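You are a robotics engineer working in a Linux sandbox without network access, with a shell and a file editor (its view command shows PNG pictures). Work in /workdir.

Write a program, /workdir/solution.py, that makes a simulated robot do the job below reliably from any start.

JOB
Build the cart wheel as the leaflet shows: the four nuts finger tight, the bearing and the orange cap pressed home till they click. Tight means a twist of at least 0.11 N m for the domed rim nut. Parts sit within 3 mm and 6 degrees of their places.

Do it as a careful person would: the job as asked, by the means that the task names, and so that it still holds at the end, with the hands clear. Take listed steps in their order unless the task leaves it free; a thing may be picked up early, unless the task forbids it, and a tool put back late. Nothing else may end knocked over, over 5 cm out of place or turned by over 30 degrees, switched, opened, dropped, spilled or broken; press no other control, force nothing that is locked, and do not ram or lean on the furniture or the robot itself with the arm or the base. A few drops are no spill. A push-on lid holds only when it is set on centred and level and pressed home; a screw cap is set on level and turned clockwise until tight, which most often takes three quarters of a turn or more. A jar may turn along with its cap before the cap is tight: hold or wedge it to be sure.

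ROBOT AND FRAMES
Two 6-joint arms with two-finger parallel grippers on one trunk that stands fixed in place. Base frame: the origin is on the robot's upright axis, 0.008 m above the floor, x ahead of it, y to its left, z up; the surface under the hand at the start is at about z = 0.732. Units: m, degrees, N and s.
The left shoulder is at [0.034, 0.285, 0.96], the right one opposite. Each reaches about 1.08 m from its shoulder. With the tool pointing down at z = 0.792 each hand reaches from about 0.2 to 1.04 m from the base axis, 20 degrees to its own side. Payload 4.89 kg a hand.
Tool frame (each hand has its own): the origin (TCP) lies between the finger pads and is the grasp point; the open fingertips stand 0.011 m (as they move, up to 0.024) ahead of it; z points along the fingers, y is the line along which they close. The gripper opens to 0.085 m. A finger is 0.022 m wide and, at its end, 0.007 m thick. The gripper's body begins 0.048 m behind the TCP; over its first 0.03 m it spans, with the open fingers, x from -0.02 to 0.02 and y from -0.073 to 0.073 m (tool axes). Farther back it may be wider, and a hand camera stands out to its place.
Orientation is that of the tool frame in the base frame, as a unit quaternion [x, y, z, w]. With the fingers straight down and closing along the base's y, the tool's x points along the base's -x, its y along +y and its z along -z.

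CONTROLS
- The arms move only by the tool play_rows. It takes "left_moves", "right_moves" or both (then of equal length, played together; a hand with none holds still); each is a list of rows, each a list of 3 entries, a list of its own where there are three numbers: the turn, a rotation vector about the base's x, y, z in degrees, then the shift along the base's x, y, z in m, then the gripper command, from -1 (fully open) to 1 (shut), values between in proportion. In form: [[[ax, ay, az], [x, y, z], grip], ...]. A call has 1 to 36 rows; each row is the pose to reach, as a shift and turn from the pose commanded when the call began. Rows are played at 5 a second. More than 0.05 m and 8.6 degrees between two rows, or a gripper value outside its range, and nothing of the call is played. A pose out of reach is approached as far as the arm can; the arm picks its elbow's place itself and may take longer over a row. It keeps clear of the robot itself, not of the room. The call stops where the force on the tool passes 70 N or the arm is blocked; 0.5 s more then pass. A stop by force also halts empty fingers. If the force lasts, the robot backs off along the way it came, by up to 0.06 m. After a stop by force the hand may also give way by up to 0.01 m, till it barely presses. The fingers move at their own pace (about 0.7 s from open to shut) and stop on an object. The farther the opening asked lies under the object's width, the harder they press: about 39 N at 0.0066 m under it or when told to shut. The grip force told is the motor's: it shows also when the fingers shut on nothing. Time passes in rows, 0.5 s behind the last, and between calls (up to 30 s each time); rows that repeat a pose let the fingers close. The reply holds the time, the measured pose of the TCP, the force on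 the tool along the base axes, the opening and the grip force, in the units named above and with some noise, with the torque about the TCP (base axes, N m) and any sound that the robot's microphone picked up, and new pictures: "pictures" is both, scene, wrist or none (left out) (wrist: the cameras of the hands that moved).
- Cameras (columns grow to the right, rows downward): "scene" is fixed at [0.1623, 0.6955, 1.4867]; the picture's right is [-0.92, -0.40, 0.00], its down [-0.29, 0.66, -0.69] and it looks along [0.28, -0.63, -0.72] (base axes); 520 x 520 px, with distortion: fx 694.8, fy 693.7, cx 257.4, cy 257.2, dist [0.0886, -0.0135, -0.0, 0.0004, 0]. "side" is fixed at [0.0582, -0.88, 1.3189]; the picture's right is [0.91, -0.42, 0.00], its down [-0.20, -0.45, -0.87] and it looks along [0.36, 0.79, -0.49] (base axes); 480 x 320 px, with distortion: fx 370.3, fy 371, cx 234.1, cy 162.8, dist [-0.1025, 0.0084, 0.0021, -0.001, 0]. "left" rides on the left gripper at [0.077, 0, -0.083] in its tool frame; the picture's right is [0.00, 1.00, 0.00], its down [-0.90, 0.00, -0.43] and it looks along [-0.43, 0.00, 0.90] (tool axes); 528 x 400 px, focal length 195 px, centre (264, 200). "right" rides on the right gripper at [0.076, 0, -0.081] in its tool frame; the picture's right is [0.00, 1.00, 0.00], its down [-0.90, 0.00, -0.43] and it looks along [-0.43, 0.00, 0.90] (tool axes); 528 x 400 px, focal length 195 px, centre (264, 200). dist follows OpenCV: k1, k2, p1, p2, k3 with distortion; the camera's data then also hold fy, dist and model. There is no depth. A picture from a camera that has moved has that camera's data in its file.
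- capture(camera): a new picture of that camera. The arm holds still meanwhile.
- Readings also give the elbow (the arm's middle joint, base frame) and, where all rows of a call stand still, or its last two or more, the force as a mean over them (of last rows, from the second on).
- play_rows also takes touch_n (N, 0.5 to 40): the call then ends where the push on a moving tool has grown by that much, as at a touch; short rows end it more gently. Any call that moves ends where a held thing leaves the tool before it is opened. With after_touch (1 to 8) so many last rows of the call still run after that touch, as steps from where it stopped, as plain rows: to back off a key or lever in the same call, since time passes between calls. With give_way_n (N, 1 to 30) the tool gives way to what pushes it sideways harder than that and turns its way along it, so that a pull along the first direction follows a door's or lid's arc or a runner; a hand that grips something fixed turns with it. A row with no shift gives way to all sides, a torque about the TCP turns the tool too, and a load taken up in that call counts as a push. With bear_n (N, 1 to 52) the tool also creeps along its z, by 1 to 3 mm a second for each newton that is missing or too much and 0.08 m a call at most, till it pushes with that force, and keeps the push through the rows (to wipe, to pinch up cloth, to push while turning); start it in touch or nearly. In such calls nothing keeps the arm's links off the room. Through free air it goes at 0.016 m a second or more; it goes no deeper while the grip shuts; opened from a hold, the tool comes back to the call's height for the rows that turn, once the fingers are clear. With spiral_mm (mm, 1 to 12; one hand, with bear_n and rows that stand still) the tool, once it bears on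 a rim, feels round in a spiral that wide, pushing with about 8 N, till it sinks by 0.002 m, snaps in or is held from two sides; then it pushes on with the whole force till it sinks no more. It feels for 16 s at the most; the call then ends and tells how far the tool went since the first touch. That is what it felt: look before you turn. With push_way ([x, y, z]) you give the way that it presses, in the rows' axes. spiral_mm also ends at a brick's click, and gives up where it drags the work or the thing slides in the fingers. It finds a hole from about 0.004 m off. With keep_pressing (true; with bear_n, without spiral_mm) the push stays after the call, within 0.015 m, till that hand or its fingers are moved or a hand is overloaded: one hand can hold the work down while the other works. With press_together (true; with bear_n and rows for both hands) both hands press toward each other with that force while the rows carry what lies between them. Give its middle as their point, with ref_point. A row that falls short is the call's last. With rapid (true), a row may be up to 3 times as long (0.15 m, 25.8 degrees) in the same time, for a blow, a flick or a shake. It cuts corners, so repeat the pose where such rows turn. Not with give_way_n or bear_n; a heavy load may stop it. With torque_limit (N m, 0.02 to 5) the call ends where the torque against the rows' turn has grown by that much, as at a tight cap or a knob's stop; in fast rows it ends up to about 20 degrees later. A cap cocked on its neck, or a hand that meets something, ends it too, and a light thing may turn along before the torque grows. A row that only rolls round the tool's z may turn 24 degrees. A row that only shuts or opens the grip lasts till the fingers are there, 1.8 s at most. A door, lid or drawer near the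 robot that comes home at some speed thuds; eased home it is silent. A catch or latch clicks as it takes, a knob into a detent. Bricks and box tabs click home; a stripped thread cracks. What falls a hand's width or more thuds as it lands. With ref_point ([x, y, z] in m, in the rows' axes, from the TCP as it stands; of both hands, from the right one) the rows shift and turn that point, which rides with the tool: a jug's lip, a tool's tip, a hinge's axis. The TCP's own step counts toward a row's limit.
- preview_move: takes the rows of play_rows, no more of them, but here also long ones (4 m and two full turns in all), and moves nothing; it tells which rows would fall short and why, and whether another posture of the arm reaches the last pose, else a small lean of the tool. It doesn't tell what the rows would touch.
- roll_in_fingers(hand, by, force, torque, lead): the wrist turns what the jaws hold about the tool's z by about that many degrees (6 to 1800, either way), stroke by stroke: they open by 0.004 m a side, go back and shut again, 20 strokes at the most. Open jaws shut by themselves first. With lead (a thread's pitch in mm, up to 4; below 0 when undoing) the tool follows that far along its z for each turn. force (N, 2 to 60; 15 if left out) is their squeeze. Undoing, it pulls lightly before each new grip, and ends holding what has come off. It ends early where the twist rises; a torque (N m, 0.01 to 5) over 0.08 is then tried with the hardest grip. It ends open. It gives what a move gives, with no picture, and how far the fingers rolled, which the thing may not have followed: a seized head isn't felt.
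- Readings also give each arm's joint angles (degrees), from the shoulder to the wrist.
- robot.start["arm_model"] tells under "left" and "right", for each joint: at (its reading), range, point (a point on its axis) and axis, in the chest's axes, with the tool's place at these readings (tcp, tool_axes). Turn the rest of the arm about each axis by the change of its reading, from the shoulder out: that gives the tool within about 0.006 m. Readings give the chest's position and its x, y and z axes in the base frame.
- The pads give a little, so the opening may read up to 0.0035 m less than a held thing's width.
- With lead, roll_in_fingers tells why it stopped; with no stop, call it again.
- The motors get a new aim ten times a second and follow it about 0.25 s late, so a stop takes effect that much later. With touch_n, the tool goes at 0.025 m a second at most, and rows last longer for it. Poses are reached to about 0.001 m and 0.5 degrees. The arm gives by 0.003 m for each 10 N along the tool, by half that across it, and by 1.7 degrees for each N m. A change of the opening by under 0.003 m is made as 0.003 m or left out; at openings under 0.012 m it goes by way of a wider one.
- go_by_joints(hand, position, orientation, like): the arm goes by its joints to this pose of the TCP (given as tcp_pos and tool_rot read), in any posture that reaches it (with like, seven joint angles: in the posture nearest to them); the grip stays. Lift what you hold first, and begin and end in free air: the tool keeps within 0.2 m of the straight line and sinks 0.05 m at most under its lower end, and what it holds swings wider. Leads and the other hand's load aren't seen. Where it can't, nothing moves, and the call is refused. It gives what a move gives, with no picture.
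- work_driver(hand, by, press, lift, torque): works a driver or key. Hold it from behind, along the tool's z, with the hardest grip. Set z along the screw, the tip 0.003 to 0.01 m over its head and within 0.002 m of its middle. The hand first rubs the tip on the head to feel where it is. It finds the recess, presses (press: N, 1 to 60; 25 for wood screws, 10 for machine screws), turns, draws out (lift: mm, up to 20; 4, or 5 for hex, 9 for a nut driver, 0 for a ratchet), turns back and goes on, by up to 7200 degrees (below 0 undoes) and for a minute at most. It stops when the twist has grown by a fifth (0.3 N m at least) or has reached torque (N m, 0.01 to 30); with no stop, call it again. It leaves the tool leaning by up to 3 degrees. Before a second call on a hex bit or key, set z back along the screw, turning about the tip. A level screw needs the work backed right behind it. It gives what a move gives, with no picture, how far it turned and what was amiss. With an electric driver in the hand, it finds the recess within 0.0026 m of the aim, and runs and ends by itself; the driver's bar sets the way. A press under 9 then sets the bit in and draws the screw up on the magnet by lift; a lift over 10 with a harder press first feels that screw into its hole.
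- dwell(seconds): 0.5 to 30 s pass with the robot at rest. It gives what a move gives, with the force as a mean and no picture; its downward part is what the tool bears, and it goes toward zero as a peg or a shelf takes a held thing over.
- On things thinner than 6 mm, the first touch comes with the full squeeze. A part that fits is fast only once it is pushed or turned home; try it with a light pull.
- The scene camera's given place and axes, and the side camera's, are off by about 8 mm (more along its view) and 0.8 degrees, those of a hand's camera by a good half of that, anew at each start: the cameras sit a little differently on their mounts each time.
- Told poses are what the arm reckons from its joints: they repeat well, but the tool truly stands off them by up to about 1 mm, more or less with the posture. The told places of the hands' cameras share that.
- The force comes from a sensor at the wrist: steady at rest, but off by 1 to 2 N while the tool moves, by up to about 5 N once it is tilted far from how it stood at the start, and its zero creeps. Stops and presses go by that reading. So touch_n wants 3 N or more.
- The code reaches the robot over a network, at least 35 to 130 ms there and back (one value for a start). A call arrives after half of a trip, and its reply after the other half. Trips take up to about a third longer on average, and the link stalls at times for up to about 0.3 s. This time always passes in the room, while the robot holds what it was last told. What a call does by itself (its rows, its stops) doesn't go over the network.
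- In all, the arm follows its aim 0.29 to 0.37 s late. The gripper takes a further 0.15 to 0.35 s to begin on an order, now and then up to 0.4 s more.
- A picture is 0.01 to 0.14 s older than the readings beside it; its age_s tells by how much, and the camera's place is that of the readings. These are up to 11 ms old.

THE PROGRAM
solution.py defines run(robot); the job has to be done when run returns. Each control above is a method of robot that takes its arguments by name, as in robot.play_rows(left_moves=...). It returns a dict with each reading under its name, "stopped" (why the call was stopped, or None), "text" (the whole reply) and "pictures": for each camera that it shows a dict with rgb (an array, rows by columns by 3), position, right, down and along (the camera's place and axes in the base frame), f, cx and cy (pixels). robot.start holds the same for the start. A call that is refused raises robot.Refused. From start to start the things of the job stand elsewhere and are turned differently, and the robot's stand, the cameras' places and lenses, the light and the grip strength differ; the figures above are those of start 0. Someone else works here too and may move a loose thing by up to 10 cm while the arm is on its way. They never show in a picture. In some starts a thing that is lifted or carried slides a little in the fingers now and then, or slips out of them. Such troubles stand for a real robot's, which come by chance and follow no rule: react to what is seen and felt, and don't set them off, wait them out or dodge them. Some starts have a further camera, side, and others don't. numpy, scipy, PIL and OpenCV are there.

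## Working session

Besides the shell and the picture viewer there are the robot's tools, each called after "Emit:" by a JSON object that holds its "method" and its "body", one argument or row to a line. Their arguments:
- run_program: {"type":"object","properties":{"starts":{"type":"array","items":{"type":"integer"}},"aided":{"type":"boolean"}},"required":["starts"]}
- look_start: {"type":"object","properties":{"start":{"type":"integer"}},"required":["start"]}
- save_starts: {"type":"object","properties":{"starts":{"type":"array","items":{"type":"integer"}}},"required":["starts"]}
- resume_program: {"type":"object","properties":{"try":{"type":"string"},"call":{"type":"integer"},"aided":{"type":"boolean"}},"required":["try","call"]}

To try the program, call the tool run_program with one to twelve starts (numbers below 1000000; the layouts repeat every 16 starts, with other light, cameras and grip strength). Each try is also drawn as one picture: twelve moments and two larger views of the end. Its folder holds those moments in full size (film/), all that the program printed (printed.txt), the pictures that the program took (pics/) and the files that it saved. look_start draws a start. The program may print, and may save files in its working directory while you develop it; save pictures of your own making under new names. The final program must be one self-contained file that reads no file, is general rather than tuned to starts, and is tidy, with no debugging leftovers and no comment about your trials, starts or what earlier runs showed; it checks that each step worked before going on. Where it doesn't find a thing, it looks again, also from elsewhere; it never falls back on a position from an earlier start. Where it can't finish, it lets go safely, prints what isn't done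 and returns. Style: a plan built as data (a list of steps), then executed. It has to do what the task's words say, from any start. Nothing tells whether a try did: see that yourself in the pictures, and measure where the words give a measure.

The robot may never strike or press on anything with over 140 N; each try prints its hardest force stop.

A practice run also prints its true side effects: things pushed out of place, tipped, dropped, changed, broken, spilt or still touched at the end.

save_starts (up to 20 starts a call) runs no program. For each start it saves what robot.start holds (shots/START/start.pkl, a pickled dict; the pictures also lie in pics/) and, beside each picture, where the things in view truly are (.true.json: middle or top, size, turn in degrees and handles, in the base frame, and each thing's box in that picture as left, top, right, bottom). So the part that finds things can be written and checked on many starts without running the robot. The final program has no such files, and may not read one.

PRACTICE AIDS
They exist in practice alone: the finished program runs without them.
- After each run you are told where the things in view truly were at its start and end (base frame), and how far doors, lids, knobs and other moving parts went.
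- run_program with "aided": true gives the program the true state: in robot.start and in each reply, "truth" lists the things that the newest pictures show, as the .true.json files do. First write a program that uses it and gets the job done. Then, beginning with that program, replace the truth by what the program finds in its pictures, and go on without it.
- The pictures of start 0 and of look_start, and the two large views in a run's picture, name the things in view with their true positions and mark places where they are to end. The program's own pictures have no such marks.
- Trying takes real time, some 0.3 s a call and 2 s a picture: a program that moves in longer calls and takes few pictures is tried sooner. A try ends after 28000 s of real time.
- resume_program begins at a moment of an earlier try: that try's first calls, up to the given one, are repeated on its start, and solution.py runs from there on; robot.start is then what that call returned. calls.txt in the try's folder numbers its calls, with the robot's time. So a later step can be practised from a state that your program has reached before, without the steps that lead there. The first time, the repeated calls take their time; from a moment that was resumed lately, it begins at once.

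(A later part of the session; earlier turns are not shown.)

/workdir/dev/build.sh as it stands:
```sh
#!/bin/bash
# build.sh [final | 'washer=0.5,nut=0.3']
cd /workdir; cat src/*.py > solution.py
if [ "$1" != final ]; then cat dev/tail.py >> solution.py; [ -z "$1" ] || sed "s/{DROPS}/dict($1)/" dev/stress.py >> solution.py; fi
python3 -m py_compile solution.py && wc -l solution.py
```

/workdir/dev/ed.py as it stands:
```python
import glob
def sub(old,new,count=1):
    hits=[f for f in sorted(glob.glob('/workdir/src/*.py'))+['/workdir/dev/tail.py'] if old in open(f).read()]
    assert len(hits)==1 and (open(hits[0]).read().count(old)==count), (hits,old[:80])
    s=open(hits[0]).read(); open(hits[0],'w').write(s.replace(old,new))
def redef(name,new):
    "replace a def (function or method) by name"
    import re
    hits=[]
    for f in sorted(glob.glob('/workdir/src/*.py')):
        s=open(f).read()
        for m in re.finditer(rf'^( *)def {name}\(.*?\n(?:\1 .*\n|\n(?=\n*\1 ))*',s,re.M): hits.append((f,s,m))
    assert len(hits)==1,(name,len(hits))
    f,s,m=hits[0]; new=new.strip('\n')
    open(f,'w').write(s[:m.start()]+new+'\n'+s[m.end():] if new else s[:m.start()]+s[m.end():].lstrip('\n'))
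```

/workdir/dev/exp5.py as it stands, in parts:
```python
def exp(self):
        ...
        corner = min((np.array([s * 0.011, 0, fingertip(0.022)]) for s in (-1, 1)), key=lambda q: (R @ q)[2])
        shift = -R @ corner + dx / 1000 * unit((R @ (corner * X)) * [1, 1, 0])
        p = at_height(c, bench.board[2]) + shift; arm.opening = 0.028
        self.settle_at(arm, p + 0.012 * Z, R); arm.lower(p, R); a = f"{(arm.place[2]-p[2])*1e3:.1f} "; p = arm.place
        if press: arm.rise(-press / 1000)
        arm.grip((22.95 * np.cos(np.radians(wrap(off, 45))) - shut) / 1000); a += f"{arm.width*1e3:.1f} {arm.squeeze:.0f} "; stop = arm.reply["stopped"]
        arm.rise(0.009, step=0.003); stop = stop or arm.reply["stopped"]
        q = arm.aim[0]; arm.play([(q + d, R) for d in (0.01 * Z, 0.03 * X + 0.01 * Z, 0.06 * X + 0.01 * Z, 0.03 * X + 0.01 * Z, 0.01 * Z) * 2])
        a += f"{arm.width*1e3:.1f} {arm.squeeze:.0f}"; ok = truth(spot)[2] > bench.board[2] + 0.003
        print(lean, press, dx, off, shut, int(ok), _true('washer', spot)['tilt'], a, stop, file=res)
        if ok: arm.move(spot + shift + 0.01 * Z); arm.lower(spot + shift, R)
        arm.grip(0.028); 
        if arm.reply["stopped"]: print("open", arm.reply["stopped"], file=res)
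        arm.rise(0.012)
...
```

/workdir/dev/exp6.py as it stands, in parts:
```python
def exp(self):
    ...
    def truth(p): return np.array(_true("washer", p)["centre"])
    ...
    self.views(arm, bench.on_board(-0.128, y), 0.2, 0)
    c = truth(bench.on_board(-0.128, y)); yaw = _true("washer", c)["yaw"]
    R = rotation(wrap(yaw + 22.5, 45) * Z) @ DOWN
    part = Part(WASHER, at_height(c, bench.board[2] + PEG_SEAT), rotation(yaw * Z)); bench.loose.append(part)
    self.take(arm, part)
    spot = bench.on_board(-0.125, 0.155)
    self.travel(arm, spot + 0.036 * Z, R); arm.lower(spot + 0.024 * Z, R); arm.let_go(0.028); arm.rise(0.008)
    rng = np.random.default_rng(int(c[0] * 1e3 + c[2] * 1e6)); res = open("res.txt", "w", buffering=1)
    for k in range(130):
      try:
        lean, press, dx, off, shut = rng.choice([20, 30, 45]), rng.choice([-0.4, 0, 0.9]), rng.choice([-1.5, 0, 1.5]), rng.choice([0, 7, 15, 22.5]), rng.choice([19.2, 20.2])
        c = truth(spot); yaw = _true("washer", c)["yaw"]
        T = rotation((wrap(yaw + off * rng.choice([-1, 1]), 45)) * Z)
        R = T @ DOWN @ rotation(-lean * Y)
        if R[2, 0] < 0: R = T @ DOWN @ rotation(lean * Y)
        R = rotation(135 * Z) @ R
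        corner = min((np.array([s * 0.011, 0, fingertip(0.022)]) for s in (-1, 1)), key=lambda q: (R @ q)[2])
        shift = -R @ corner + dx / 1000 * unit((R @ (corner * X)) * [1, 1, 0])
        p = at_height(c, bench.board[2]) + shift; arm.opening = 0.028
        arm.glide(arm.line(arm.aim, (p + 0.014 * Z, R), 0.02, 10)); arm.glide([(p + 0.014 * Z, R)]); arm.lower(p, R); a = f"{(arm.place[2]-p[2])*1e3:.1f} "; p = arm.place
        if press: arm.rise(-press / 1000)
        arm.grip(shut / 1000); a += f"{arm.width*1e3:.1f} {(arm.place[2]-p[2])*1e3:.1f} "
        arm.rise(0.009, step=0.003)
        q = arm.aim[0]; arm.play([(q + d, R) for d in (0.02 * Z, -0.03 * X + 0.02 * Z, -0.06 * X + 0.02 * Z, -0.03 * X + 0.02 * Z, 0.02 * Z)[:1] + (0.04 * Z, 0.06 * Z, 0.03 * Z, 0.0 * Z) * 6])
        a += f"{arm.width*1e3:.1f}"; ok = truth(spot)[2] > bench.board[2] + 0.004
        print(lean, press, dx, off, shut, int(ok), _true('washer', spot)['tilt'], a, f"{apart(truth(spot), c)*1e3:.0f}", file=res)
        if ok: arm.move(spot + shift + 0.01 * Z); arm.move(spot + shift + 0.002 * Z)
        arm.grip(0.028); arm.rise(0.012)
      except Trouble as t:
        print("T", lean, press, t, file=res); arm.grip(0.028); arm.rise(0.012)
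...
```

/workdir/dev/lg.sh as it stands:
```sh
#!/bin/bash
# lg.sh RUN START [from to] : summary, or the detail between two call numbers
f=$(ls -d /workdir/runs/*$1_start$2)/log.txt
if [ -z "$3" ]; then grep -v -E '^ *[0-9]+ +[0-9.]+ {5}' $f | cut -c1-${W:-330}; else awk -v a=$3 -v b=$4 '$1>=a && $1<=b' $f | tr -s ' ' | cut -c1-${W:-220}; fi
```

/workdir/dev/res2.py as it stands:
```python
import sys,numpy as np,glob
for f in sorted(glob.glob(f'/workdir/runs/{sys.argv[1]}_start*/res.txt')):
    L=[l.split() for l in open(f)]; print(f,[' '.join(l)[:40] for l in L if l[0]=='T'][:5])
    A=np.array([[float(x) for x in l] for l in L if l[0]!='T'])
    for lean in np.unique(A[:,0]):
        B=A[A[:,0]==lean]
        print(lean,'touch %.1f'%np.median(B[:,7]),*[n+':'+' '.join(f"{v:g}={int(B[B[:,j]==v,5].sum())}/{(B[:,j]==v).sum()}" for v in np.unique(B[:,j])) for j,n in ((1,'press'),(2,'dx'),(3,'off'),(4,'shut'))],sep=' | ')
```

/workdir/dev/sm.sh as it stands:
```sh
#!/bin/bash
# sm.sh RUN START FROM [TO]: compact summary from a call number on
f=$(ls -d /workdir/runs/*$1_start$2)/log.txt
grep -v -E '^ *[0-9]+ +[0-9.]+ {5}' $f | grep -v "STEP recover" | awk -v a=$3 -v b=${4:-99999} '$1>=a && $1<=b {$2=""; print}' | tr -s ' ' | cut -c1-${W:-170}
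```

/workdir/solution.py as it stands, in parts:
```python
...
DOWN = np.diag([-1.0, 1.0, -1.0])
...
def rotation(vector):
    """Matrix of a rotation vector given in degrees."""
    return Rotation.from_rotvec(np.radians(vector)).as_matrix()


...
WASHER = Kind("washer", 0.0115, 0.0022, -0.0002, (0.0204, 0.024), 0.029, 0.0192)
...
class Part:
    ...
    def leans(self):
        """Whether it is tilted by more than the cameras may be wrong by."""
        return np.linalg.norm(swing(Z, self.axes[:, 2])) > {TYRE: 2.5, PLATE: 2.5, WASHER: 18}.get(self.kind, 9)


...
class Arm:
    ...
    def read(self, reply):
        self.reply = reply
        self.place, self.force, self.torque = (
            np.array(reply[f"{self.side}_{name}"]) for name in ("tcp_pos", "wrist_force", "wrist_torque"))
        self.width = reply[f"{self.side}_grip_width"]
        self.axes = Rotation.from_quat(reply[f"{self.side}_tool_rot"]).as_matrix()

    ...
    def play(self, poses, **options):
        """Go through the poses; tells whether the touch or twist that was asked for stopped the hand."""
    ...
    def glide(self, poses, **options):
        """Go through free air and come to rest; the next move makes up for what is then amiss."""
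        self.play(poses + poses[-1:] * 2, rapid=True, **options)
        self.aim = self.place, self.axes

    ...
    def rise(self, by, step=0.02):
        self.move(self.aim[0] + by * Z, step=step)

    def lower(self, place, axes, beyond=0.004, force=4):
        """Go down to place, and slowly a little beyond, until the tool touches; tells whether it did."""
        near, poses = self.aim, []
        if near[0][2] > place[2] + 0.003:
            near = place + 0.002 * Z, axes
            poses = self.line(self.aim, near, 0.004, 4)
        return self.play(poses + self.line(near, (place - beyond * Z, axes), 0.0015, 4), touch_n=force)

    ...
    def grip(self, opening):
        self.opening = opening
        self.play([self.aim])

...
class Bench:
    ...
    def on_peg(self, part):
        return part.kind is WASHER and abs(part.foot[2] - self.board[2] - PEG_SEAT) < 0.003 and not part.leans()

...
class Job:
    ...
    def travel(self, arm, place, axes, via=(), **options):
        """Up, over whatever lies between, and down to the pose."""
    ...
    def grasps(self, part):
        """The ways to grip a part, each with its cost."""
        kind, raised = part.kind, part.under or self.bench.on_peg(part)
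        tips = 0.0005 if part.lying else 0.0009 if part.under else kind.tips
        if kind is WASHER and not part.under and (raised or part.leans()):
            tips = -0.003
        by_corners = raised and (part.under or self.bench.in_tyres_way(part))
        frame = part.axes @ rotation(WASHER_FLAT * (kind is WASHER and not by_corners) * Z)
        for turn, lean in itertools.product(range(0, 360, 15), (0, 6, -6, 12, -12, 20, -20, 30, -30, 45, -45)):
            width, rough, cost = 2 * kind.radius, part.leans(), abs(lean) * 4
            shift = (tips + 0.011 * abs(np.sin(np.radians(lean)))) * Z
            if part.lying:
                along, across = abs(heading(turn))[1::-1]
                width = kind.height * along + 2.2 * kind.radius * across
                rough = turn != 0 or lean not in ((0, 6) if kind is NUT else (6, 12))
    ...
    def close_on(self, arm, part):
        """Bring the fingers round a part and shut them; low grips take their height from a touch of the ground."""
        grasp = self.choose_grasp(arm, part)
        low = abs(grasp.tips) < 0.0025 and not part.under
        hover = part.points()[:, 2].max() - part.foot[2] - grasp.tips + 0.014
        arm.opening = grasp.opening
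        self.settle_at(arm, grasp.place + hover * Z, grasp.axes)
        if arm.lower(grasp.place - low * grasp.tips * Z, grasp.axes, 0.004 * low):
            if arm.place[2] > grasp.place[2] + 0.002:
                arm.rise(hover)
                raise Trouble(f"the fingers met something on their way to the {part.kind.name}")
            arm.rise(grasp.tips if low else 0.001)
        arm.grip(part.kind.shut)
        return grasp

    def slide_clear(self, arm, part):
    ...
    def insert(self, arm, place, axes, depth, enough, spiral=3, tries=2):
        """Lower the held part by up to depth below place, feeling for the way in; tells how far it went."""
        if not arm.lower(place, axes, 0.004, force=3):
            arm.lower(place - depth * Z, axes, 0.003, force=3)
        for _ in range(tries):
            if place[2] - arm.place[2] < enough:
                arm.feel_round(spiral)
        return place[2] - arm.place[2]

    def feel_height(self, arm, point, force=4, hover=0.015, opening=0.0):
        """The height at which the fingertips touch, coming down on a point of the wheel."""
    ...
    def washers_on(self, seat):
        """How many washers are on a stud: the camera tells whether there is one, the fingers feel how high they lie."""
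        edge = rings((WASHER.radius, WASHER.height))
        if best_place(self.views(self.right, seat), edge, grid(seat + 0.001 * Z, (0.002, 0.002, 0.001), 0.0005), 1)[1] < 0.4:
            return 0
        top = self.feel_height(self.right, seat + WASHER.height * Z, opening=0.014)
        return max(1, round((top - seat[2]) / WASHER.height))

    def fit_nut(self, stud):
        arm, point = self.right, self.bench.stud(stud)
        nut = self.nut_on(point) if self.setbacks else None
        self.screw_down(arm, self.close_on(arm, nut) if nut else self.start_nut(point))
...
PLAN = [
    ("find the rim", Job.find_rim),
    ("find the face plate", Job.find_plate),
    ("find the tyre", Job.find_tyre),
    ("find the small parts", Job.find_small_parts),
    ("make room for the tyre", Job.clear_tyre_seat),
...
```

Emit:
{"method": "run_program", "body": {
  "starts": [123,130],
  "aided": true
}}

```text
start 123: the program ran to its end; ended at 1205 s after 794 calls; force stops 0; side effects: none; picture: runs/034_start123/film.png
truly, at the start (base frame, m): flat-free tyre middle [0.395, 0.259, 0.775], turned -1.0 degrees; rim face plate middle [0.553, -0.278, 0.756], turned -64.0 degrees; bearing spacer tube middle [0.342, -0.391, 0.77], turned -157.0 degrees; rim washer middle [0.33, 0.052, 0.759], turned -84.0 degrees; rim washer middle [0.336, -0.01, 0.759], turned -84.0 degrees; rim washer middle [0.342, -0.071, 0.759], turned -84.0 degrees; rim washer middle [0.348, -0.133, 0.759], turned -84.0 degrees; wheel bearing middle [0.653, -0.493, 0.743], turned -131.0 degrees; hub dust cap middle [0.496, -0.493, 0.743], turned -82.0 degrees; domed rim nut middle [0.393, -0.178, 0.755], turned 173.0 degrees; domed rim nut middle [0.596, -0.432, 0.755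], turned -176.0 degrees; domed rim nut middle [0.338, -0.172, 0.755], turned 28.0 degrees; domed rim nut middle [0.419, -0.341, 0.755], turned -69.0 degrees; cart wheel leaflet middle [0.802, -0.041, 0.87], turned -72.0 degrees; wheel rim middle [0.468, -0.04, 0.787], turned -84.0 degrees; cart wheel kit board middle [0.468, -0.04, 0.753], turned -84.0 degrees
truly, at the end (base frame, m): flat-free tyre middle [0.468, -0.039, 0.778], turned -76.0 degrees; rim face plate middle [0.468, -0.039, 0.812], turned -85.0 degrees; bearing spacer tube middle [0.343, -0.39, 0.77], turned -157.0 degrees; rim washer middle [0.426, -0.068, 0.809], turned -132.0 degrees; rim washer middle [0.426, -0.005, 0.809], turned -115.0 degrees; rim washer middle [0.501, 0.003, 0.809], turned -50.0 degrees; rim washer middle [0.511, -0.069, 0.819], turned 149.0 degrees; wheel bearing middle [0.653, -0.493, 0.743], turned -131.0 degrees; hub dust cap middle [0.496, -0.493, 0.743], turned -82.0 degrees; domed rim nut middle [0.396, -0.227, 0.755], turned -179.0 degrees; domed rim nut middle [0.596, -0.431, 0.755], turned -176.0 degrees; domed rim nut middle [0.338, -0.172, 0.755], turned 28.0 degrees; domed rim nut middle [0.419, -0.34, 0.755], turned -69.0 degrees; wheel rim middle [0.467, -0.039, 0.787], turned -84.0 degrees; cart wheel kit board middle [0.468, -0.039, 0.753], turned -84.0 degrees; cart wheel leaflet middle [0.802, -0.041, 0.87], turned -72.0 degrees
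The wheel is built.

start 130: the program ran to its end; ended at 811 s after 493 calls; force stops 1, the hardest at 70 N; side effects: none; picture: runs/034_start130/film.png
truly, at the start (base frame, m): flat-free tyre middle [0.452, 0.233, 0.787], turned 84.0 degrees; rim face plate middle [0.604, -0.318, 0.768], turned -69.0 degrees; bearing spacer tube middle [0.578, -0.518, 0.77], turned -68.0 degrees; rim washer middle [0.406, 0.028, 0.771], turned -89.0 degrees; rim washer middle [0.407, -0.034, 0.771], turned -89.0 degrees; rim washer middle [0.409, -0.096, 0.771], turned -89.0 degrees; rim washer middle [0.41, -0.158, 0.771], turned -89.0 degrees; wheel bearing middle [0.673, -0.562, 0.755], turned 57.0 degrees; hub dust cap middle [0.432, -0.404, 0.767], turned 1.0 degrees; domed rim nut middle [0.411, -0.216, 0.767], turned 147.0 degrees; domed rim nut middle [0.44, -0.485, 0.767], turned -9.0 degrees; domed rim nut middle [0.414, -0.261, 0.767], turned -142.0 degrees; domed rim nut middle [0.39, -0.474, 0.767], turned 96.0 degrees; wheel rim middle [0.536, -0.074, 0.799], turned -89.0 degrees; cart wheel kit board middle [0.536, -0.074, 0.765], turned -89.0 degrees; cart wheel leaflet middle [0.867, 0.062, 0.881], turned -100.0 degrees
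truly, at the end (base frame, m): flat-free tyre middle [0.536, -0.074, 0.79], turned -6.0 degrees; rim face plate middle [0.536, -0.075, 0.824], turned -89.0 degrees; bearing spacer tube middle [0.578, -0.518, 0.77], turned -68.0 degrees; rim washer middle [0.419, -0.147, 0.767], turned -25.0 degrees; rim washer middle [0.501, -0.051, 0.821], turned -132.0 degrees; rim washer middle [0.572, -0.034, 0.83], turned -117.0 degrees; rim washer middle [0.573, -0.036, 0.821], turned -116.0 degrees; wheel bearing middle [0.673, -0.562, 0.755], turned 57.0 degrees; hub dust cap middle [0.432, -0.404, 0.767], turned 1.0 degrees; domed rim nut middle [0.411, -0.216, 0.767], turned 147.0 degrees; domed rim nut middle [0.44, -0.485, 0.767], turned -9.0 degrees; domed rim nut middle [0.414, -0.261, 0.767], turned -142.0 degrees; domed rim nut middle [0.39, -0.474, 0.767], turned 96.0 degrees
Not done: exp
461:stopped in row 1 (right hand): for; 486:washer slipped out of fingers;
```

```bash
cd /workdir; for s in 123 130; do awk '/^T/{print ""; print; next} {printf "%s%s:%s/%s ",$2,$3,int($4),$5}' runs/034_start$s/res.txt | cut -c1-520; echo; done; grep -h "passed its" runs/034_*/log.txt | tr -s ' ' | cut -c1-200
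```

```text
A3:-22/0 B3:-22/0 
T 0 222 the washer slipped out of the fingers
A3:-22/1 
T 1 241 the washer slipped out of the fingers
A3:-20/1 B3:-20/1 C9:-20/0 A3:-20/1 B3:-21/0 C10:-21/1 A3:-20/14 B3:-17/28 C10:-17/31 A4:-17/32 B4:-13/61 C9:-13/61 A3:-13/60 B3:-14/61 C9:-13/61 A3:-13/61 B3:-14/60 C9:-13/61 A3:-13/61 B3:-13/60 C9:-13/61 A3:-13/61 B3:-13/61 C9:-13/61 A3:-13/61 B3:-14/61 C9:-13/61 A3:-13/61 B3:-14/61 C9:-13/61 A3:-13/61 B3:-13/61 C9:-13/61 A3:-13/61 B3:-13/61 C9:-13/61 A3:-13/61 B3:-13/61 C9:-13/61 A3:-13/61 B3:-14/61 C9:-13/61 A3:-13/61 B3:-13/61 C9:-13/61 A3:-13/61 B3:-14/61 C9:-13/61 A3:-13/61 B3:-13/61 C9:-13/61 A3:-13/61 B3:-
T 2 630 the washer slipped out of the fingers
A3:-20/2 B3:-20/2 C9:-20/3 A3:-20/2 B3:-20/2 C9:-20/2 A3:-20/2 B3:-20/2 C9:-20/2 A3:-20/2 B3:-20/2 C9:-20/2 A3:-20/2 B3:-20/2 C9:-20/2 A3:-20/2 B3:-20/3 C9:-20/3 A3:-20/2 B3:-20/3 C9:-20/3 A3:-20/2 B3:-20/2 C9:-20/2 
T 3 792 the washer slipped out of the fingers


 461 759.5 grip<close_on r 1 [-54. -19.5 85.6] F [-1. 1. 4.] Tz=0.03 w=16.4/0 the force on the tool passed its limit a 
 461 759.5 TROUBLE exp stopped in row 1 (right hand): the force on the tool passed its limit at 70 N (the readings are from after the stop); the commanded pose is now the measured one
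```

```bash
cd /workdir; W=135 dev/lg.sh 034 123 218 222 | grep -v TROUB; W=135 dev/lg.sh 034 123 237 241| grep -v TROUB; W=135 dev/lg.sh 034 123 790 792| grep -v TROUB; W=125 dev/sm.sh 034 130 40 300 | grep -v -E "STEP|feel_h|find_big|calib|measure|survey *$|inspect *$" | sed 's/<nut[^>]*>//g' | cut -c1-110 | head -50
```

```text
 218 357.3 lower<exp r 5 [38.7 37.3 83.2] F [-0. 0. 2.] Tz=0.0 w=22.7/23 held[ 0. 0.1 -1.6] tilt=4 the force on the tool changed by as 
 219 358.2 move<rise r 1 [38.9 37.4 86.4] F [-0. 0. 0.] Tz=-0.01 w=22.7/22 held[ 0.3 0.2 -2.4] tilt=4 
 220 359.8 lower<exp r 5 [38.6 37.7 83.4] F [-0. 0. 2.] Tz=-0.02 w=22.7/23 held[ 0.1 0.1 -1.4] tilt=4 the force on the tool changed by 
 221 361.0 move<rise r 1 [38.5 37.6 86.4] F [-0. 0. 0.] Tz=0.0 w=22.7/23 held[-0. 0.1 -1.4] tilt=4 
 222 362.6 lower<exp r 5 [38.8 38.1 85.4] F [-0. 2. 2.] Tz=-0.01 w=17.3/0 held[0.6 1.2 1.6] tilt=0 the held thing left the tool; the co
 237 384.4 glide<settle_at r 3 [-39.1 38.8 103.7] F [-0. 1. 1.] Tz=0.0 w=22.7/23 held[ 0.8 0.3 -2.1] tilt=0 
 238 385.3 move<exp r 1 [-38. 39.1 99.3] F [-0. -0. 0.] Tz=0.0 w=22.7/23 held[ 0.4 -0.1 -1.5] tilt=0 
 239 387.3 lower<insert r 5 [-38. 39. 93.] F [-0. 0. 1.] Tz=-0.01 w=22.7/23 held[ 0.8 0.6 -1.8] tilt=0 the force on the tool changed by
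 240 405.6 feel_round<insert r 4 [-38.5 36.5 83.3] F [ 5. 10. 4.] Tz=-0.03 w=21.3/16 held[-2.1 0.2 -1.5] tilt=1 the right tool went sin
 240 405.6 insert 12.8 of 13.1
 241 406.6 move<rise r 1 [-41.5 32.7 93.8] F [-1. 1. 0.] Tz=0.0 w=17.3/0 held[-2.7 -5.5 10. ] tilt=0 the held thing left the tool; the 
 790 1199.4 move<exp r 1 [ 37.6 -36.5 95.3] F [-0. 0. 1.] Tz=-0.01 w=21.3/19 held[ 0.2 -0.5 0.4] tilt=2 
 791 1201.0 lower<insert r 5 [ 37.9 -37. 91.5] F [ 0. -0. 1.] Tz=0.01 w=21.3/18 held[ 0.8 -0.1 -0.4] tilt=2 the force on the tool chang
 792 1203.1 feel_round<insert r 4 [ 38.3 -36.8 86.1] F [-0. 1. 1.] Tz=0.01 w=9.5/0 held[ 0.7 3. -3.8] tilt=90 the right tool went since
41 survey <plate [ 62. -246. 0.] 0.00> <tyre [-80. 307. 0.] 0.00> <cap [-112. -327. 0.] 0.97> <nut lying [-106
45 inspect <washer [-128. -81. 9.] lean=0 s=0.97 err=[-0.4 0.3 -0. ] dyaw=90 tilt=0>
49 inspect <washer [-128. -19. 9.] lean=0 s=0.97 err=[-0.7 0.3 -0. ] dyaw=90 tilt=0>
53 inspect <washer [-128. 43. 9.] lean=0 s=0.97 err=[-0.1 0. -0. ] dyaw=90 tilt=0>
57 inspect <washer [-128. 105. 9.] lean=0 s=0.95 err=[-0.7 0.1 -0. ] dyaw=90 tilt=0>
57 survey <washer [-128. -81. 9.] 0.97> <washer [-128. -19. 9.] 0.97> <washer [-128. 43. 9.] 0.97> <washer [-1
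61 inspect <washer [-127. 43. 9.] lean=0 s=0.96 err=[ 0.3 0.1 -0. ] dyaw=90 tilt=0>
62 choose_grasp rough=False lean=0 roll=-122 open=29
67 take True 22.7
77 inspect <washer [-128. 105. 9.] lean=0 s=0.96 err=[-0.2 0.3 -0. ] dyaw=68 tilt=0>
77 survey <washer [-128. 105. 9.] 0.96>
81 inspect <washer [-128. -19. 9.] lean=0 s=0.97 err=[-0.8 0.4 -0. ] dyaw=90 tilt=0>
82 choose_grasp rough=False lean=0 roll=-115 open=29
87 take True 22.7
97 inspect <washer [-128. -81. 9.] lean=0 s=0.96 err=[-0.1 0.3 -0. ] dyaw=68 tilt=0>
97 survey <washer [-128. -81. 9.] 0.96>
105 survey 
126 choose_grasp rough=False lean=0 roll=20 open=75
131 take True 50.1
137 insert 19.9 of 17.0
156 choose_grasp rough=True lean=3 roll=-5 open=60
161 take True 48.0
171 choose_grasp rough=False lean=0 roll=-2 open=60
176 take True 48.0
181 insert 20.0 of 20.3
191 inspect <washer [-128. -81. 9.] lean=0 s=0.97 err=[-0.3 0.5 -0. ] dyaw=68 tilt=0>
192 choose_grasp rough=False lean=0 roll=5 open=29
199 take False 29.3
199 survey <washer [-128. -81. 9.] 0.97>
203 inspect <washer [-128. -82. 9.] lean=0 s=0.95 err=[-0.3 -0.8 -0. ] dyaw=78 tilt=0>
204 choose_grasp rough=False lean=0 roll=37 open=29
209 take True 22.4
215 insert 8.6 of 9.2
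219 insert 8.8 of 4.2
223 insert 8.9 of 9.2
233 insert 8.4 of 9.2
237 insert 8.7 of 4.2
241 insert 8.9 of 9.2
251 insert 8.6 of 9.2
255 insert 9.3 of 4.2
259 insert 8.5 of 9.2
269 insert 9.0 of 9.2
273 insert 7.4 of 4.2
277 insert 8.7 of 9.2
293 inspect <washer [-128. 105. 9.] lean=0 s=0.93 err=[-0.3 0.2 -0. ] dyaw=68 tilt=0>
294 choose_grasp rough=False lean=0 roll=75 open=29
299 take True 22.7
```

```bash
cd /workdir; W=135 dev/lg.sh 034 130 194 198;  W=135 dev/lg.sh 034 130 207 209;  W=135 dev/lg.sh 034 130 296 299; grep -B1 TROUBLE runs/034_start130/log.txt | tr -s ' '| cut -c1-140; for n in 283 284 285 286 287 288; do W=135 dev/lg.sh 034 130 $n $n | head -1; done;  W=125 dev/sm.sh 034 130 300 500 | grep -v -E "STEP|insert|survey|inspect *$" | sed 's/<nut[^>]*>//g' | cut -c1-110 | head -40
```

```text
 194 303.9 glide<settle_at r 3 [-128.1 -81.5 48.7] F [1. 1. 0.] Tz=0.02 w=29.3/0 
 195 305.9 lower<close_on r 6 [-127.7 -80.1 34.4] F [0. 0. 0.] Tz=0.02 w=29.3/0 
 196 307.5 grip<close_on r 1 [-128.1 -79.8 36.5] F [ 0. 0. -0.] Tz=0.02 w=20.4/0 the held thing left the tool; the comman 
 197 308.4 grip<close_on r 1 [-127.5 -80.6 35.9] F [-1. 1. 4.] Tz=0.0 w=20.4/0 
 198 310.3 grip<take r 1 [-127.4 -80.6 35.7] F [ 0. -0. -0.] Tz=0.02 w=29.3/0 
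 207 323.3 lower<close_on r 7 [-128.1 -81.7 31.1] F [ 0. -0. 1.] Tz=0.01 w=29.3/0 
 208 324.8 grip<close_on r 1 [-128.3 -81.8 30.2] F [0. 0. 0.] Tz=0.02 w=22.4/23 
 209 326.1 move<rise r 3 [-128.2 -81.8 39.2] F [ 0. -0. 0.] Tz=0.0 w=22.4/23 held[ 0.1 -0.7 -1.9] tilt=0 
 209 326.1 take True 22.4
 296 477.9 glide<settle_at r 3 [-127.7 105.3 49.3] F [ 0. -0. 0.] Tz=0.04 w=29.3/0 
 297 479.8 lower<close_on r 6 [-127.7 105.4 34.6] F [ 0. -0. 1.] Tz=0.03 w=29.3/0 
 298 481.1 grip<close_on r 1 [-127.1 104.7 33.9] F [1. 0. 1.] Tz=0.02 w=22.7/23 
 299 482.4 move<rise r 3 [-127.2 104.5 43.5] F [0. 1. 0.] Tz=-0.01 w=22.7/22 held[-0.3 0.1 -1.5] tilt=0 
 299 482.4 take True 22.7
 461 759.5 grip<close_on r 1 [-54. -19.5 85.6] F [-1. 1. 4.] Tz=0.03 w=16.4/0 the force on the tool passed its limit a 
 461 759.5 TROUBLE exp stopped in row 1 (right hand): the force on the tool passed its limit at 70 N (the readings are from after the stop);
--
 486 796.6 glide<travel r 22 [-131. -85.2 92.9] F [ 1. -2. 3.] Tz=0.23 w=19.2/0 held[37.3 0.7 51.8] tilt=148 right hand out of reach, approa
 486 796.6 TROUBLE exp the washer slipped out of the fingers
 283 459.5 lower<exp r 5 [39.7 39.5 83.6] F [1. 0. 0.] Tz=0.01 w=21.2/18 held[ 1.5 -0.8 0.5] tilt=3 the force on the tool changed by as
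 284 460.4 move<rise r 1 [39.7 39.3 96.5] F [-0. 0. -0.] Tz=0.01 w=21.2/17 held[ 1.4 -0.6 0.4] tilt=3 
 285 461.3 move<exp r 1 [37.3 39.1 95.2] F [1. 0. 0.] Tz=0.01 w=21.2/17 held[ 1. -0.7 0.1] tilt=3 
 286 462.7 lower<insert r 5 [37.4 39.3 92.9] F [0. 0. 0.] Tz=0.01 w=21.2/17 held[ 1.2 -0.7 -0.2] tilt=2 the force on the tool changed b
 287 465.3 feel_round<insert r 4 [37.3 39.1 87.3] F [0. 0. 0.] Tz=0.01 w=17.5/0 held[ 0.2 0.1 -1.8] tilt=47 the right tool went since t
 288 466.6 grip<let_go r 1 [37.2 39. 87. ] F [0. 0. 0.] Tz=0.01 w=32.0/0 
389 inspect <washer [-128. 105. 9.] lean=0 s=0.96 err=[-0.6 -0. -0. ] dyaw=90 tilt=0>
390 choose_grasp rough=False lean=0 roll=75 open=29
395 take True 21.2
431 inspect <washer [-52. -31. 59.] lean=0 s=0.96 err=[-0.9 0.2 -0.2] dyaw=104 tilt=180>
432 choose_grasp rough=True lean=45 roll=-62 open=29
439 take False 28.9
443 inspect <washer [-50. -26. 59.] lean=0 s=0.95 err=[-0.2 0.7 -0.2] dyaw=116 tilt=180>
444 choose_grasp rough=True lean=45 roll=-99 open=29
451 take False 29.6
455 inspect <washer [-48. -27. 59.] lean=0 s=0.96 err=[-1.1 -0.2 -0.2] dyaw=125 tilt=180>
456 choose_grasp rough=True lean=45 roll=-89 open=29
461 TROUBLE exp stopped in row 1 (right hand): the force on the tool passed its limit at 70 N (the readings ar
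465 inspect <washer [-50. -29. 59.] lean=0 s=0.95 err=[-0.9 0.7 -0.2] dyaw=126 tilt=180>
466 choose_grasp rough=True lean=45 roll=-89 open=29
473 take False 29.3
477 inspect <washer [-50. -28. 59.] lean=0 s=0.95 err=[-0.1 0.9 -0.2] dyaw=138 tilt=180>
478 choose_grasp rough=True lean=45 roll=-79 open=29
484 take True 21.2
486 TROUBLE exp the washer slipped out of the fingers
493 END cpu=35
```

```bash
cd /workdir/dev && cat > exp8.py <<'E'

def exp(self):
    arm, bench = self.right, self.bench; res = open("res.txt", "w", buffering=1); rng = np.random.default_rng(1)
    for k in range(24):
        p = bench.centre + [rng.uniform(-.13, .05), rng.uniform(-.1, .1), 0.14]; R = rotation(rng.uniform(-120, 120) * Z) @ DOWN
        E = []
        def e(q): E.extend((arm.place - q) * 1e3)
        self.travel(arm, p + 0.012 * Z, R); e(p + 0.012 * Z)
        arm.glide([(p + 0.012 * Z, R)]); e(p + 0.012 * Z)
        if k % 2: arm.aim = p + 0.012 * Z, R
        arm.lower(p + 0.004 * Z, R, 0); e(p + 0.004 * Z)
        if k % 4 > 1: arm.aim = arm.place, arm.axes
        arm.lower(p, R, 0); e(p)
        arm.play([arm.aim]); e(p)
        arm.play([arm.aim] * 10); e(p)
        print(k % 4, *np.round(E, 2), file=res)
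Job.exp = exp
PLAN[1:] = [("exp", Job.exp)] * 1
TRIES = 1
E
sed -i 's/range(24)/range(80)/' exp8.py; ./build.sh; cat exp8.py >> ../solution.py
```

```text
1581 solution.py
```

Emit:
{"method": "run_program", "body": {
  "starts": [130],
  "aided": true
}}

```text
start 130: the program ran to its end; ended at 821 s after 505 calls; force stops 0; side effects: none; picture: runs/035_start130/film.png
truly, at the start (base frame, m): flat-free tyre middle [0.452, 0.233, 0.787], turned 84.0 degrees; rim face plate middle [0.604, -0.318, 0.768], turned -69.0 degrees; bearing spacer tube middle [0.578, -0.518, 0.77], turned -68.0 degrees; rim washer middle [0.406, 0.028, 0.771], turned -89.0 degrees; rim washer middle [0.407, -0.034, 0.771], turned -89.0 degrees; rim washer middle [0.409, -0.096, 0.771], turned -89.0 degrees; rim washer middle [0.41, -0.158, 0.771], turned -89.0 degrees; wheel bearing middle [0.673, -0.562, 0.755], turned 57.0 degrees; hub dust cap middle [0.432, -0.404, 0.767], turned 1.0 degrees; domed rim nut middle [0.411, -0.216, 0.767], turned 147.0 degrees; domed rim nut middle [0.44, -0.485, 0.767], turned -9.0 degrees; domed rim nut middle [0.414, -0.261, 0.767], turned -142.0 degrees; domed rim nut middle [0.39, -0.474, 0.767], turned 96.0 degrees; wheel rim middle [0.536, -0.074, 0.799], turned -89.0 degrees; cart wheel kit board middle [0.536, -0.074, 0.765], turned -89.0 degrees; cart wheel leaflet middle [0.867, 0.062, 0.881], turned -100.0 degrees
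truly, at the end (base frame, m): flat-free tyre middle [0.452, 0.233, 0.787], turned 84.0 degrees; rim face plate middle [0.604, -0.318, 0.768], turned -69.0 degrees; bearing spacer tube middle [0.578, -0.518, 0.77], turned -68.0 degrees; rim washer middle [0.406, 0.028, 0.771], turned -89.0 degrees; rim washer middle [0.407, -0.034, 0.771], turned -89.0 degrees; rim washer middle [0.409, -0.096, 0.771], turned -89.0 degrees; rim washer middle [0.41, -0.158, 0.771], turned -89.0 degrees; wheel bearing middle [0.673, -0.562, 0.755], turned 57.0 degrees; hub dust cap middle [0.432, -0.404, 0.767], turned 1.0 degrees; domed rim nut middle [0.411, -0.216, 0.767], turned 147.0 degrees; domed rim nut middle [0.44, -0.485, 0.767], turned -9.0 degrees; domed rim nut middle [0.414, -0.261, 0.767], turned -142.0 degrees; domed rim nut middle [0.39, -0.474, 0.767], turned 96.0 degrees; wheel rim middle [0.536, -0.074, 0.799], turned -89.0 degrees; cart wheel kit board middle [0.536, -0.074, 0.765], turned -89.0 degrees; cart wheel leaflet middle [0.867, 0.062, 0.881], turned -100.0 degrees
The wheel is built.
```

```bash
cd /workdir && python3 - <<'E'
import numpy as np
np.set_printoptions(precision=2,suppress=True,linewidth=200)
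A=np.loadtxt('runs/035_start130/res.txt')
for m in range(4):
    B=A[A[:,0]==m,1:].reshape(-1,6,3); print(m,'xy rms',np.sqrt((B[...,:2]**2).mean((0,2))),'z mean',B[...,2].mean(0),'z sd',B[...,2].std(0))
B=A[:,1:].reshape(-1,6,3); print('steps',np.sqrt((np.diff(B,axis=1)[...,:2]**2).mean((0,2)))); print(B[4],B[8],sep='\n')
E
```

```text
0 xy rms [0.41 0.34 0.41 0.38 0.38 0.38] z mean [-0.11  0.11  0.09 -0.03  0.04  0.03] z sd [0.37 0.27 0.3  0.3  0.29 0.29]
1 xy rms [0.39 0.38 0.32 0.33 0.32 0.32] z mean [-0.04  0.08  0.18  0.13  0.2   0.19] z sd [0.37 0.48 0.44 0.36 0.38 0.38]
2 xy rms [0.37 0.3  0.4  0.37 0.36 0.35] z mean [-0.01  0.15  0.11  0.08  0.11  0.11] z sd [0.42 0.34 0.4  0.38 0.34 0.34]
3 xy rms [0.35 0.38 0.4  0.5  0.49 0.49] z mean [-0.08  0.11  0.16 -0.07 -0.01 -0.01] z sd [0.41 0.38 0.4  0.36 0.35 0.35]
steps [0.59 0.48 0.52 0.05 0.03]
[[-0.31 -0.08 -0.66]
 [ 0.49  0.52  0.64]
 [-0.21  0.02 -0.06]
 [-0.31  0.02 -0.36]
 [-0.31  0.02 -0.36]
 [-0.31  0.02 -0.36]]
[[-0.06  0.14 -0.06]
 [-0.16  0.14 -0.06]
 [ 0.04  0.04 -0.46]
 [-0.26 -0.06 -0.36]
 [-0.26  0.04 -0.26]
 [-0.26 -0.06 -0.26]]
```

```bash
cd /workdir/dev && W=250 ./lg.sh 034 130 484 486; cat > e5.py <<'E'
from ed import *
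sub('''        kind, raised = part.kind, part.under or self.bench.on_peg(part)
        tips = 0.0005 if part.lying else 0.0009 if part.under else kind.tips
        if kind is WASHER and not part.under and (raised or part.leans()):
            tips = -0.003
''','''        kind, raised = part.kind, part.under or self.bench.on_peg(part)
        tips = 0.0005 if part.lying else 0.0008 if part.under else kind.tips
        if self.bench.on_peg(part) or kind is WASHER and part.leans():
            tips = -0.003
''')
sub('''        top = self.feel_height(self.right, seat + WASHER.height * Z, opening=0.014)
        return max(1, round((top - seat[2]) / WASHER.height))
''','''        top = self.feel_height(self.right, seat + WASHER.height * Z, opening=0.014)
        if top < seat[2] + 1.25 * WASHER.height:
            return 1
        plate = self.feel_height(self.right, self.bench.centre + rotation(45 * Z) @ (seat - self.bench.centre))
        return 2 if top > plate + 1.5 * WASHER.height else 1
''')
sub('''        arm.grip(part.kind.shut)
        return grasp
''','''        grasp.place = grasp.place + (arm.place - grasp.place) @ grasp.axes[:, 0] * grasp.axes[:, 0] * [1, 1, 0]
        arm.grip(part.kind.shut)
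        return grasp
''')
sub('''        if not arm.lower(place, axes, 0.004, force=3):
            arm.lower(place - depth''','''        if not (arm.lower(place, axes, force=3) and arm.lower(arm.aim[0], axes, force=6)):
            arm.lower(place - depth''')
E
python3 e5.py; python3 - <<'E'
s=open('/workdir/dev/exp6.py').read()
s=s.replace("rng.choice([20, 30, 45]), rng.choice([-0.4, 0, 0.9]), rng.choice([-1.5, 0, 1.5]), rng.choice([0, 7, 15, 22.5]), rng.choice([19.2, 20.2])","rng.choice([30, 38, 45]), rng.choice([-0.4, 0]), rng.choice([-1, 0, 1]), rng.choice([2, 7, 12, 17, 22.5]), rng.choice([20.2, 20.7])")
s=s.replace("arm.rise(0.009, step=0.003)\n","arm.rise(0.004, step=0.003); a += f'{int(truth(spot)[2] > bench.board[2] + 0.003)} '; arm.grip(shut / 1000 - 0.0032); a += f'{arm.width*1e3:.1f} '\n").replace("> bench.board[2] + 0.004","> bench.board[2] + 0.003").replace("range(130)","range(200)")
open('/workdir/dev/exp6.py','w').write(s)
E
./build.sh; cat exp6.py >> ../solution.py
```

```text
 484 792.0 move<rise r 3 [-56.8 -22.6 91.9] F [ 1. -0. 1.] Tz=0.05 w=21.2/17 held[-0.1 -0.4 0.6] tilt=180 
 484 792.0 take True 21.2
 486 796.6 glide<travel r 22 [-131. -85.2 92.9] F [ 1. -2. 3.] Tz=0.23 w=19.2/0 held[37.3 0.7 51.8] tilt=148 right hand out of reach, approached as f the held thing left the tool; the comman 
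 486 796.6 TROUBLE exp the washer slipped out of the fingers
1585 solution.py
```

Emit:
{"method": "run_program", "body": {
  "starts": [97],
  "aided": true
}}

```text
start 97: the program ran to its end; ended at 2998 s after 1728 calls; force stops 0; side effects: none; picture: runs/036_start97/film.png
truly, at the start (base frame, m): flat-free tyre middle [0.527, 0.362, 0.774], turned 14.0 degrees; rim face plate middle [0.603, -0.207, 0.755], turned -64.0 degrees; bearing spacer tube middle [0.434, -0.446, 0.746], turned 8.0 degrees; rim washer middle [0.38, 0.122, 0.758], turned -84.0 degrees; rim washer middle [0.386, 0.061, 0.758], turned -84.0 degrees; rim washer middle [0.392, -0.001, 0.758], turned -84.0 degrees; rim washer middle [0.398, -0.063, 0.758], turned -84.0 degrees; wheel bearing middle [0.665, -0.395, 0.749], turned 7.0 degrees; hub dust cap middle [0.512, -0.458, 0.742], turned 66.0 degrees; domed rim nut middle [0.377, -0.324, 0.742], turned 100.0 degrees; domed rim nut middle [0.401, -0.218, 0.754], turned 78.0 degrees; domed rim nut middle [0.453, -0.098, 0.754], turned -13.0 degrees; domed rim nut middle [0.41, -0.373, 0.754], turned 138.0 degrees; wheel rim middle [0.518, 0.03, 0.786], turned -84.0 degrees; cart wheel kit board middle [0.518, 0.03, 0.752], turned -84.0 degrees; cart wheel leaflet middle [0.825, 0.156, 0.869], turned -83.0 degrees
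truly, at the end (base frame, m): flat-free tyre middle [0.527, 0.362, 0.774], turned 14.0 degrees; rim face plate middle [0.603, -0.207, 0.755], turned -64.0 degrees; bearing spacer tube middle [0.434, -0.446, 0.746], turned 8.0 degrees; rim washer middle [0.379, 0.174, 0.749], turned -113.0 degrees; rim washer middle [0.386, 0.061, 0.758], turned -84.0 degrees; rim washer middle [0.392, -0.001, 0.758], turned -84.0 degrees; rim washer middle [0.398, -0.063, 0.758], turned -84.0 degrees; wheel bearing middle [0.665, -0.396, 0.749], turned 7.0 degrees; hub dust cap middle [0.512, -0.458, 0.742], turned 66.0 degrees; domed rim nut middle [0.377, -0.324, 0.742], turned 100.0 degrees; domed rim nut middle [0.401, -0.218, 0.754], turned 78.0 degrees; domed rim nut middle [0.453, -0.098, 0.754], turned -13.0 degrees; domed rim nut middle [0.41, -0.373, 0.754], turned 138.0 degrees; wheel rim middle [0.518, 0.031, 0.786], turned -84.0 degrees; cart wheel kit board middle [0.518, 0.031, 0.752], turned -84.0 degrees; kingpin cap middle [0.464, 0.171, 0.39], turned -84.0 degrees
The wheel is built.
```

```bash
cd /workdir && python3 dev/res2.py 036; awk '!/^T/{print "lifted="$11, "tight="($12>20.3), "end="$6, "endw="($13>20.3), "far="($14>8)}' runs/036_start97/res.txt | sort | uniq -c
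```

```text
/workdir/runs/036_start97/res.txt ['T 38 0.0 the right hand fell short of it', 'T 45 0.0 the right hand fell short of it', 'T 45 0.0 the right hand fell short of it', 'T 45 0.0 the right hand fell short of it', 'T 45 -0.4 the right hand fell short of i']
30.0 | touch -0.5 | press:-0.4=9/37 0=11/27 | dx:-1=4/21 0=8/21 1=8/22 | off:2=0/17 7=0/8 12=0/11 17=11/17 22.5=9/11 | shut:20.2=8/30 20.7=12/34
38.0 | touch -0.3 | press:-0.4=6/20 0=7/21 | dx:-1=5/15 0=4/15 1=4/11 | off:2=0/3 7=0/7 12=0/15 17=4/4 22.5=9/12 | shut:20.2=4/19 20.7=9/22
45.0 | touch -0.4 | press:-0.4=7/18 0=11/20 | dx:-1=7/11 0=5/14 1=6/13 | off:2=0/5 7=0/6 12=0/7 17=7/8 22.5=11/12 | shut:20.2=9/22 20.7=9/16
     67 lifted=0 tight=0 end=0 endw=0 far=0
      1 lifted=0 tight=0 end=0 endw=0 far=1
     17 lifted=1 tight=0 end=0 endw=0 far=0
      7 lifted=1 tight=1 end=0 endw=0 far=0
     51 lifted=1 tight=1 end=1 endw=1 far=0
```

```bash
cd /workdir; echo "033: held after grip, lost later"; awk '!/^T/ && $9>20.6 && $6==0' runs/033_start97/res.txt | sort -n | awk '{print $1,$2,$3,$4,$5,"w",$9,$11}' | paste - - - | head -12; echo "036 lost after tighten"; awk '!/^T/ && $12>20.3 && $6==0' runs/036_start97/res.txt | awk '{print $1,$2,$3,$4,$5,"w",$9,$12}' | paste - - -; echo "036 lifted by off"; awk '!/^T/{n[$4]++; k[$4]+=$11; w[$4]+=$9} END{for(o in n) print o,k[o]"/"n[o],w[o]/n[o]}' runs/036_start97/res.txt | sort -n | paste - - - - -; grep -h -B1 "out of reach" runs/036_start97/log.txt | head -2 | tr -s ' ' | cut -c1-200
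```

```text
033: held after grip, lost later
20 -0.4 -1.5 15.0 20.2 w 20.8 20.0	20 -0.4 -1.5 7.0 20.2 w 20.8 20.0	20 -0.4 0.0 0.0 20.2 w 20.8 20.4
20 -0.4 1.5 0.0 20.2 w 21.2 20.8	20 0.0 -1.5 15.0 20.2 w 20.8 20.0	20 0.0 0.0 15.0 20.2 w 21.2 20.4
20 0.0 0.0 22.5 19.2 w 20.8 18.8	20 0.9 -1.5 15.0 20.2 w 21.2 20.8	20 0.9 -1.5 15.0 20.2 w 21.2 20.0
20 0.9 1.5 15.0 20.2 w 21.2 20.0	30 -0.4 -1.5 22.5 19.2 w 21.2 19.2	30 -0.4 0.0 0.0 20.2 w 20.8 20.8
30 -0.4 1.5 22.5 19.2 w 20.8 19.6	30 0.0 -1.5 15.0 20.2 w 21.2 20.0	30 0.0 -1.5 22.5 19.2 w 21.2 18.8
30 0.0 -1.5 7.0 20.2 w 20.8 20.0	30 0.0 -1.5 7.0 20.2 w 21.2 20.4	30 0.0 0.0 15.0 20.2 w 21.2 20.0
30 0.0 0.0 15.0 20.2 w 21.2 20.4	30 0.0 1.5 15.0 19.2 w 20.8 19.2	30 0.9 1.5 15.0 20.2 w 20.8 20.4
45 0.0 -1.5 0.0 19.2 w 22.8 19.6	45 0.9 0.0 7.0 19.2 w 21.6 18.8	
036 lost after tighten
45 -0.4 1 22.5 20.7 w 21.2 21.2	38 0.0 -1 22.5 20.2 w 21.2 21.2	30 0.0 0 22.5 20.7 w 21.2 21.2
30 0.0 -1 17.0 20.7 w 21.2 20.8	38 -0.4 -1 22.5 20.2 w 21.2 21.2	45 0.0 0 17.0 20.2 w 21.2 21.2
30 -0.4 1 22.5 20.2 w 21.2 21.2		
036 lifted by off
2.0 0/25 19.984	7.0 0/21 20.6476	12.0 12/33 21.1879	17.0 29/29 21.2	22.5 34/35 21.2
 50 87.8 glide<exp r 3 [-129.5 158. 40.3] F [ 2. -1. -1.] Tz=-0.02 w=28.0/0 
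 51 88.7 lower<exp r 9 [-129.5 158. 40.3] F [ 2. -1. -1.] Tz=-0.04 w=28.0/0 right hand out of reach, approached as f 
```

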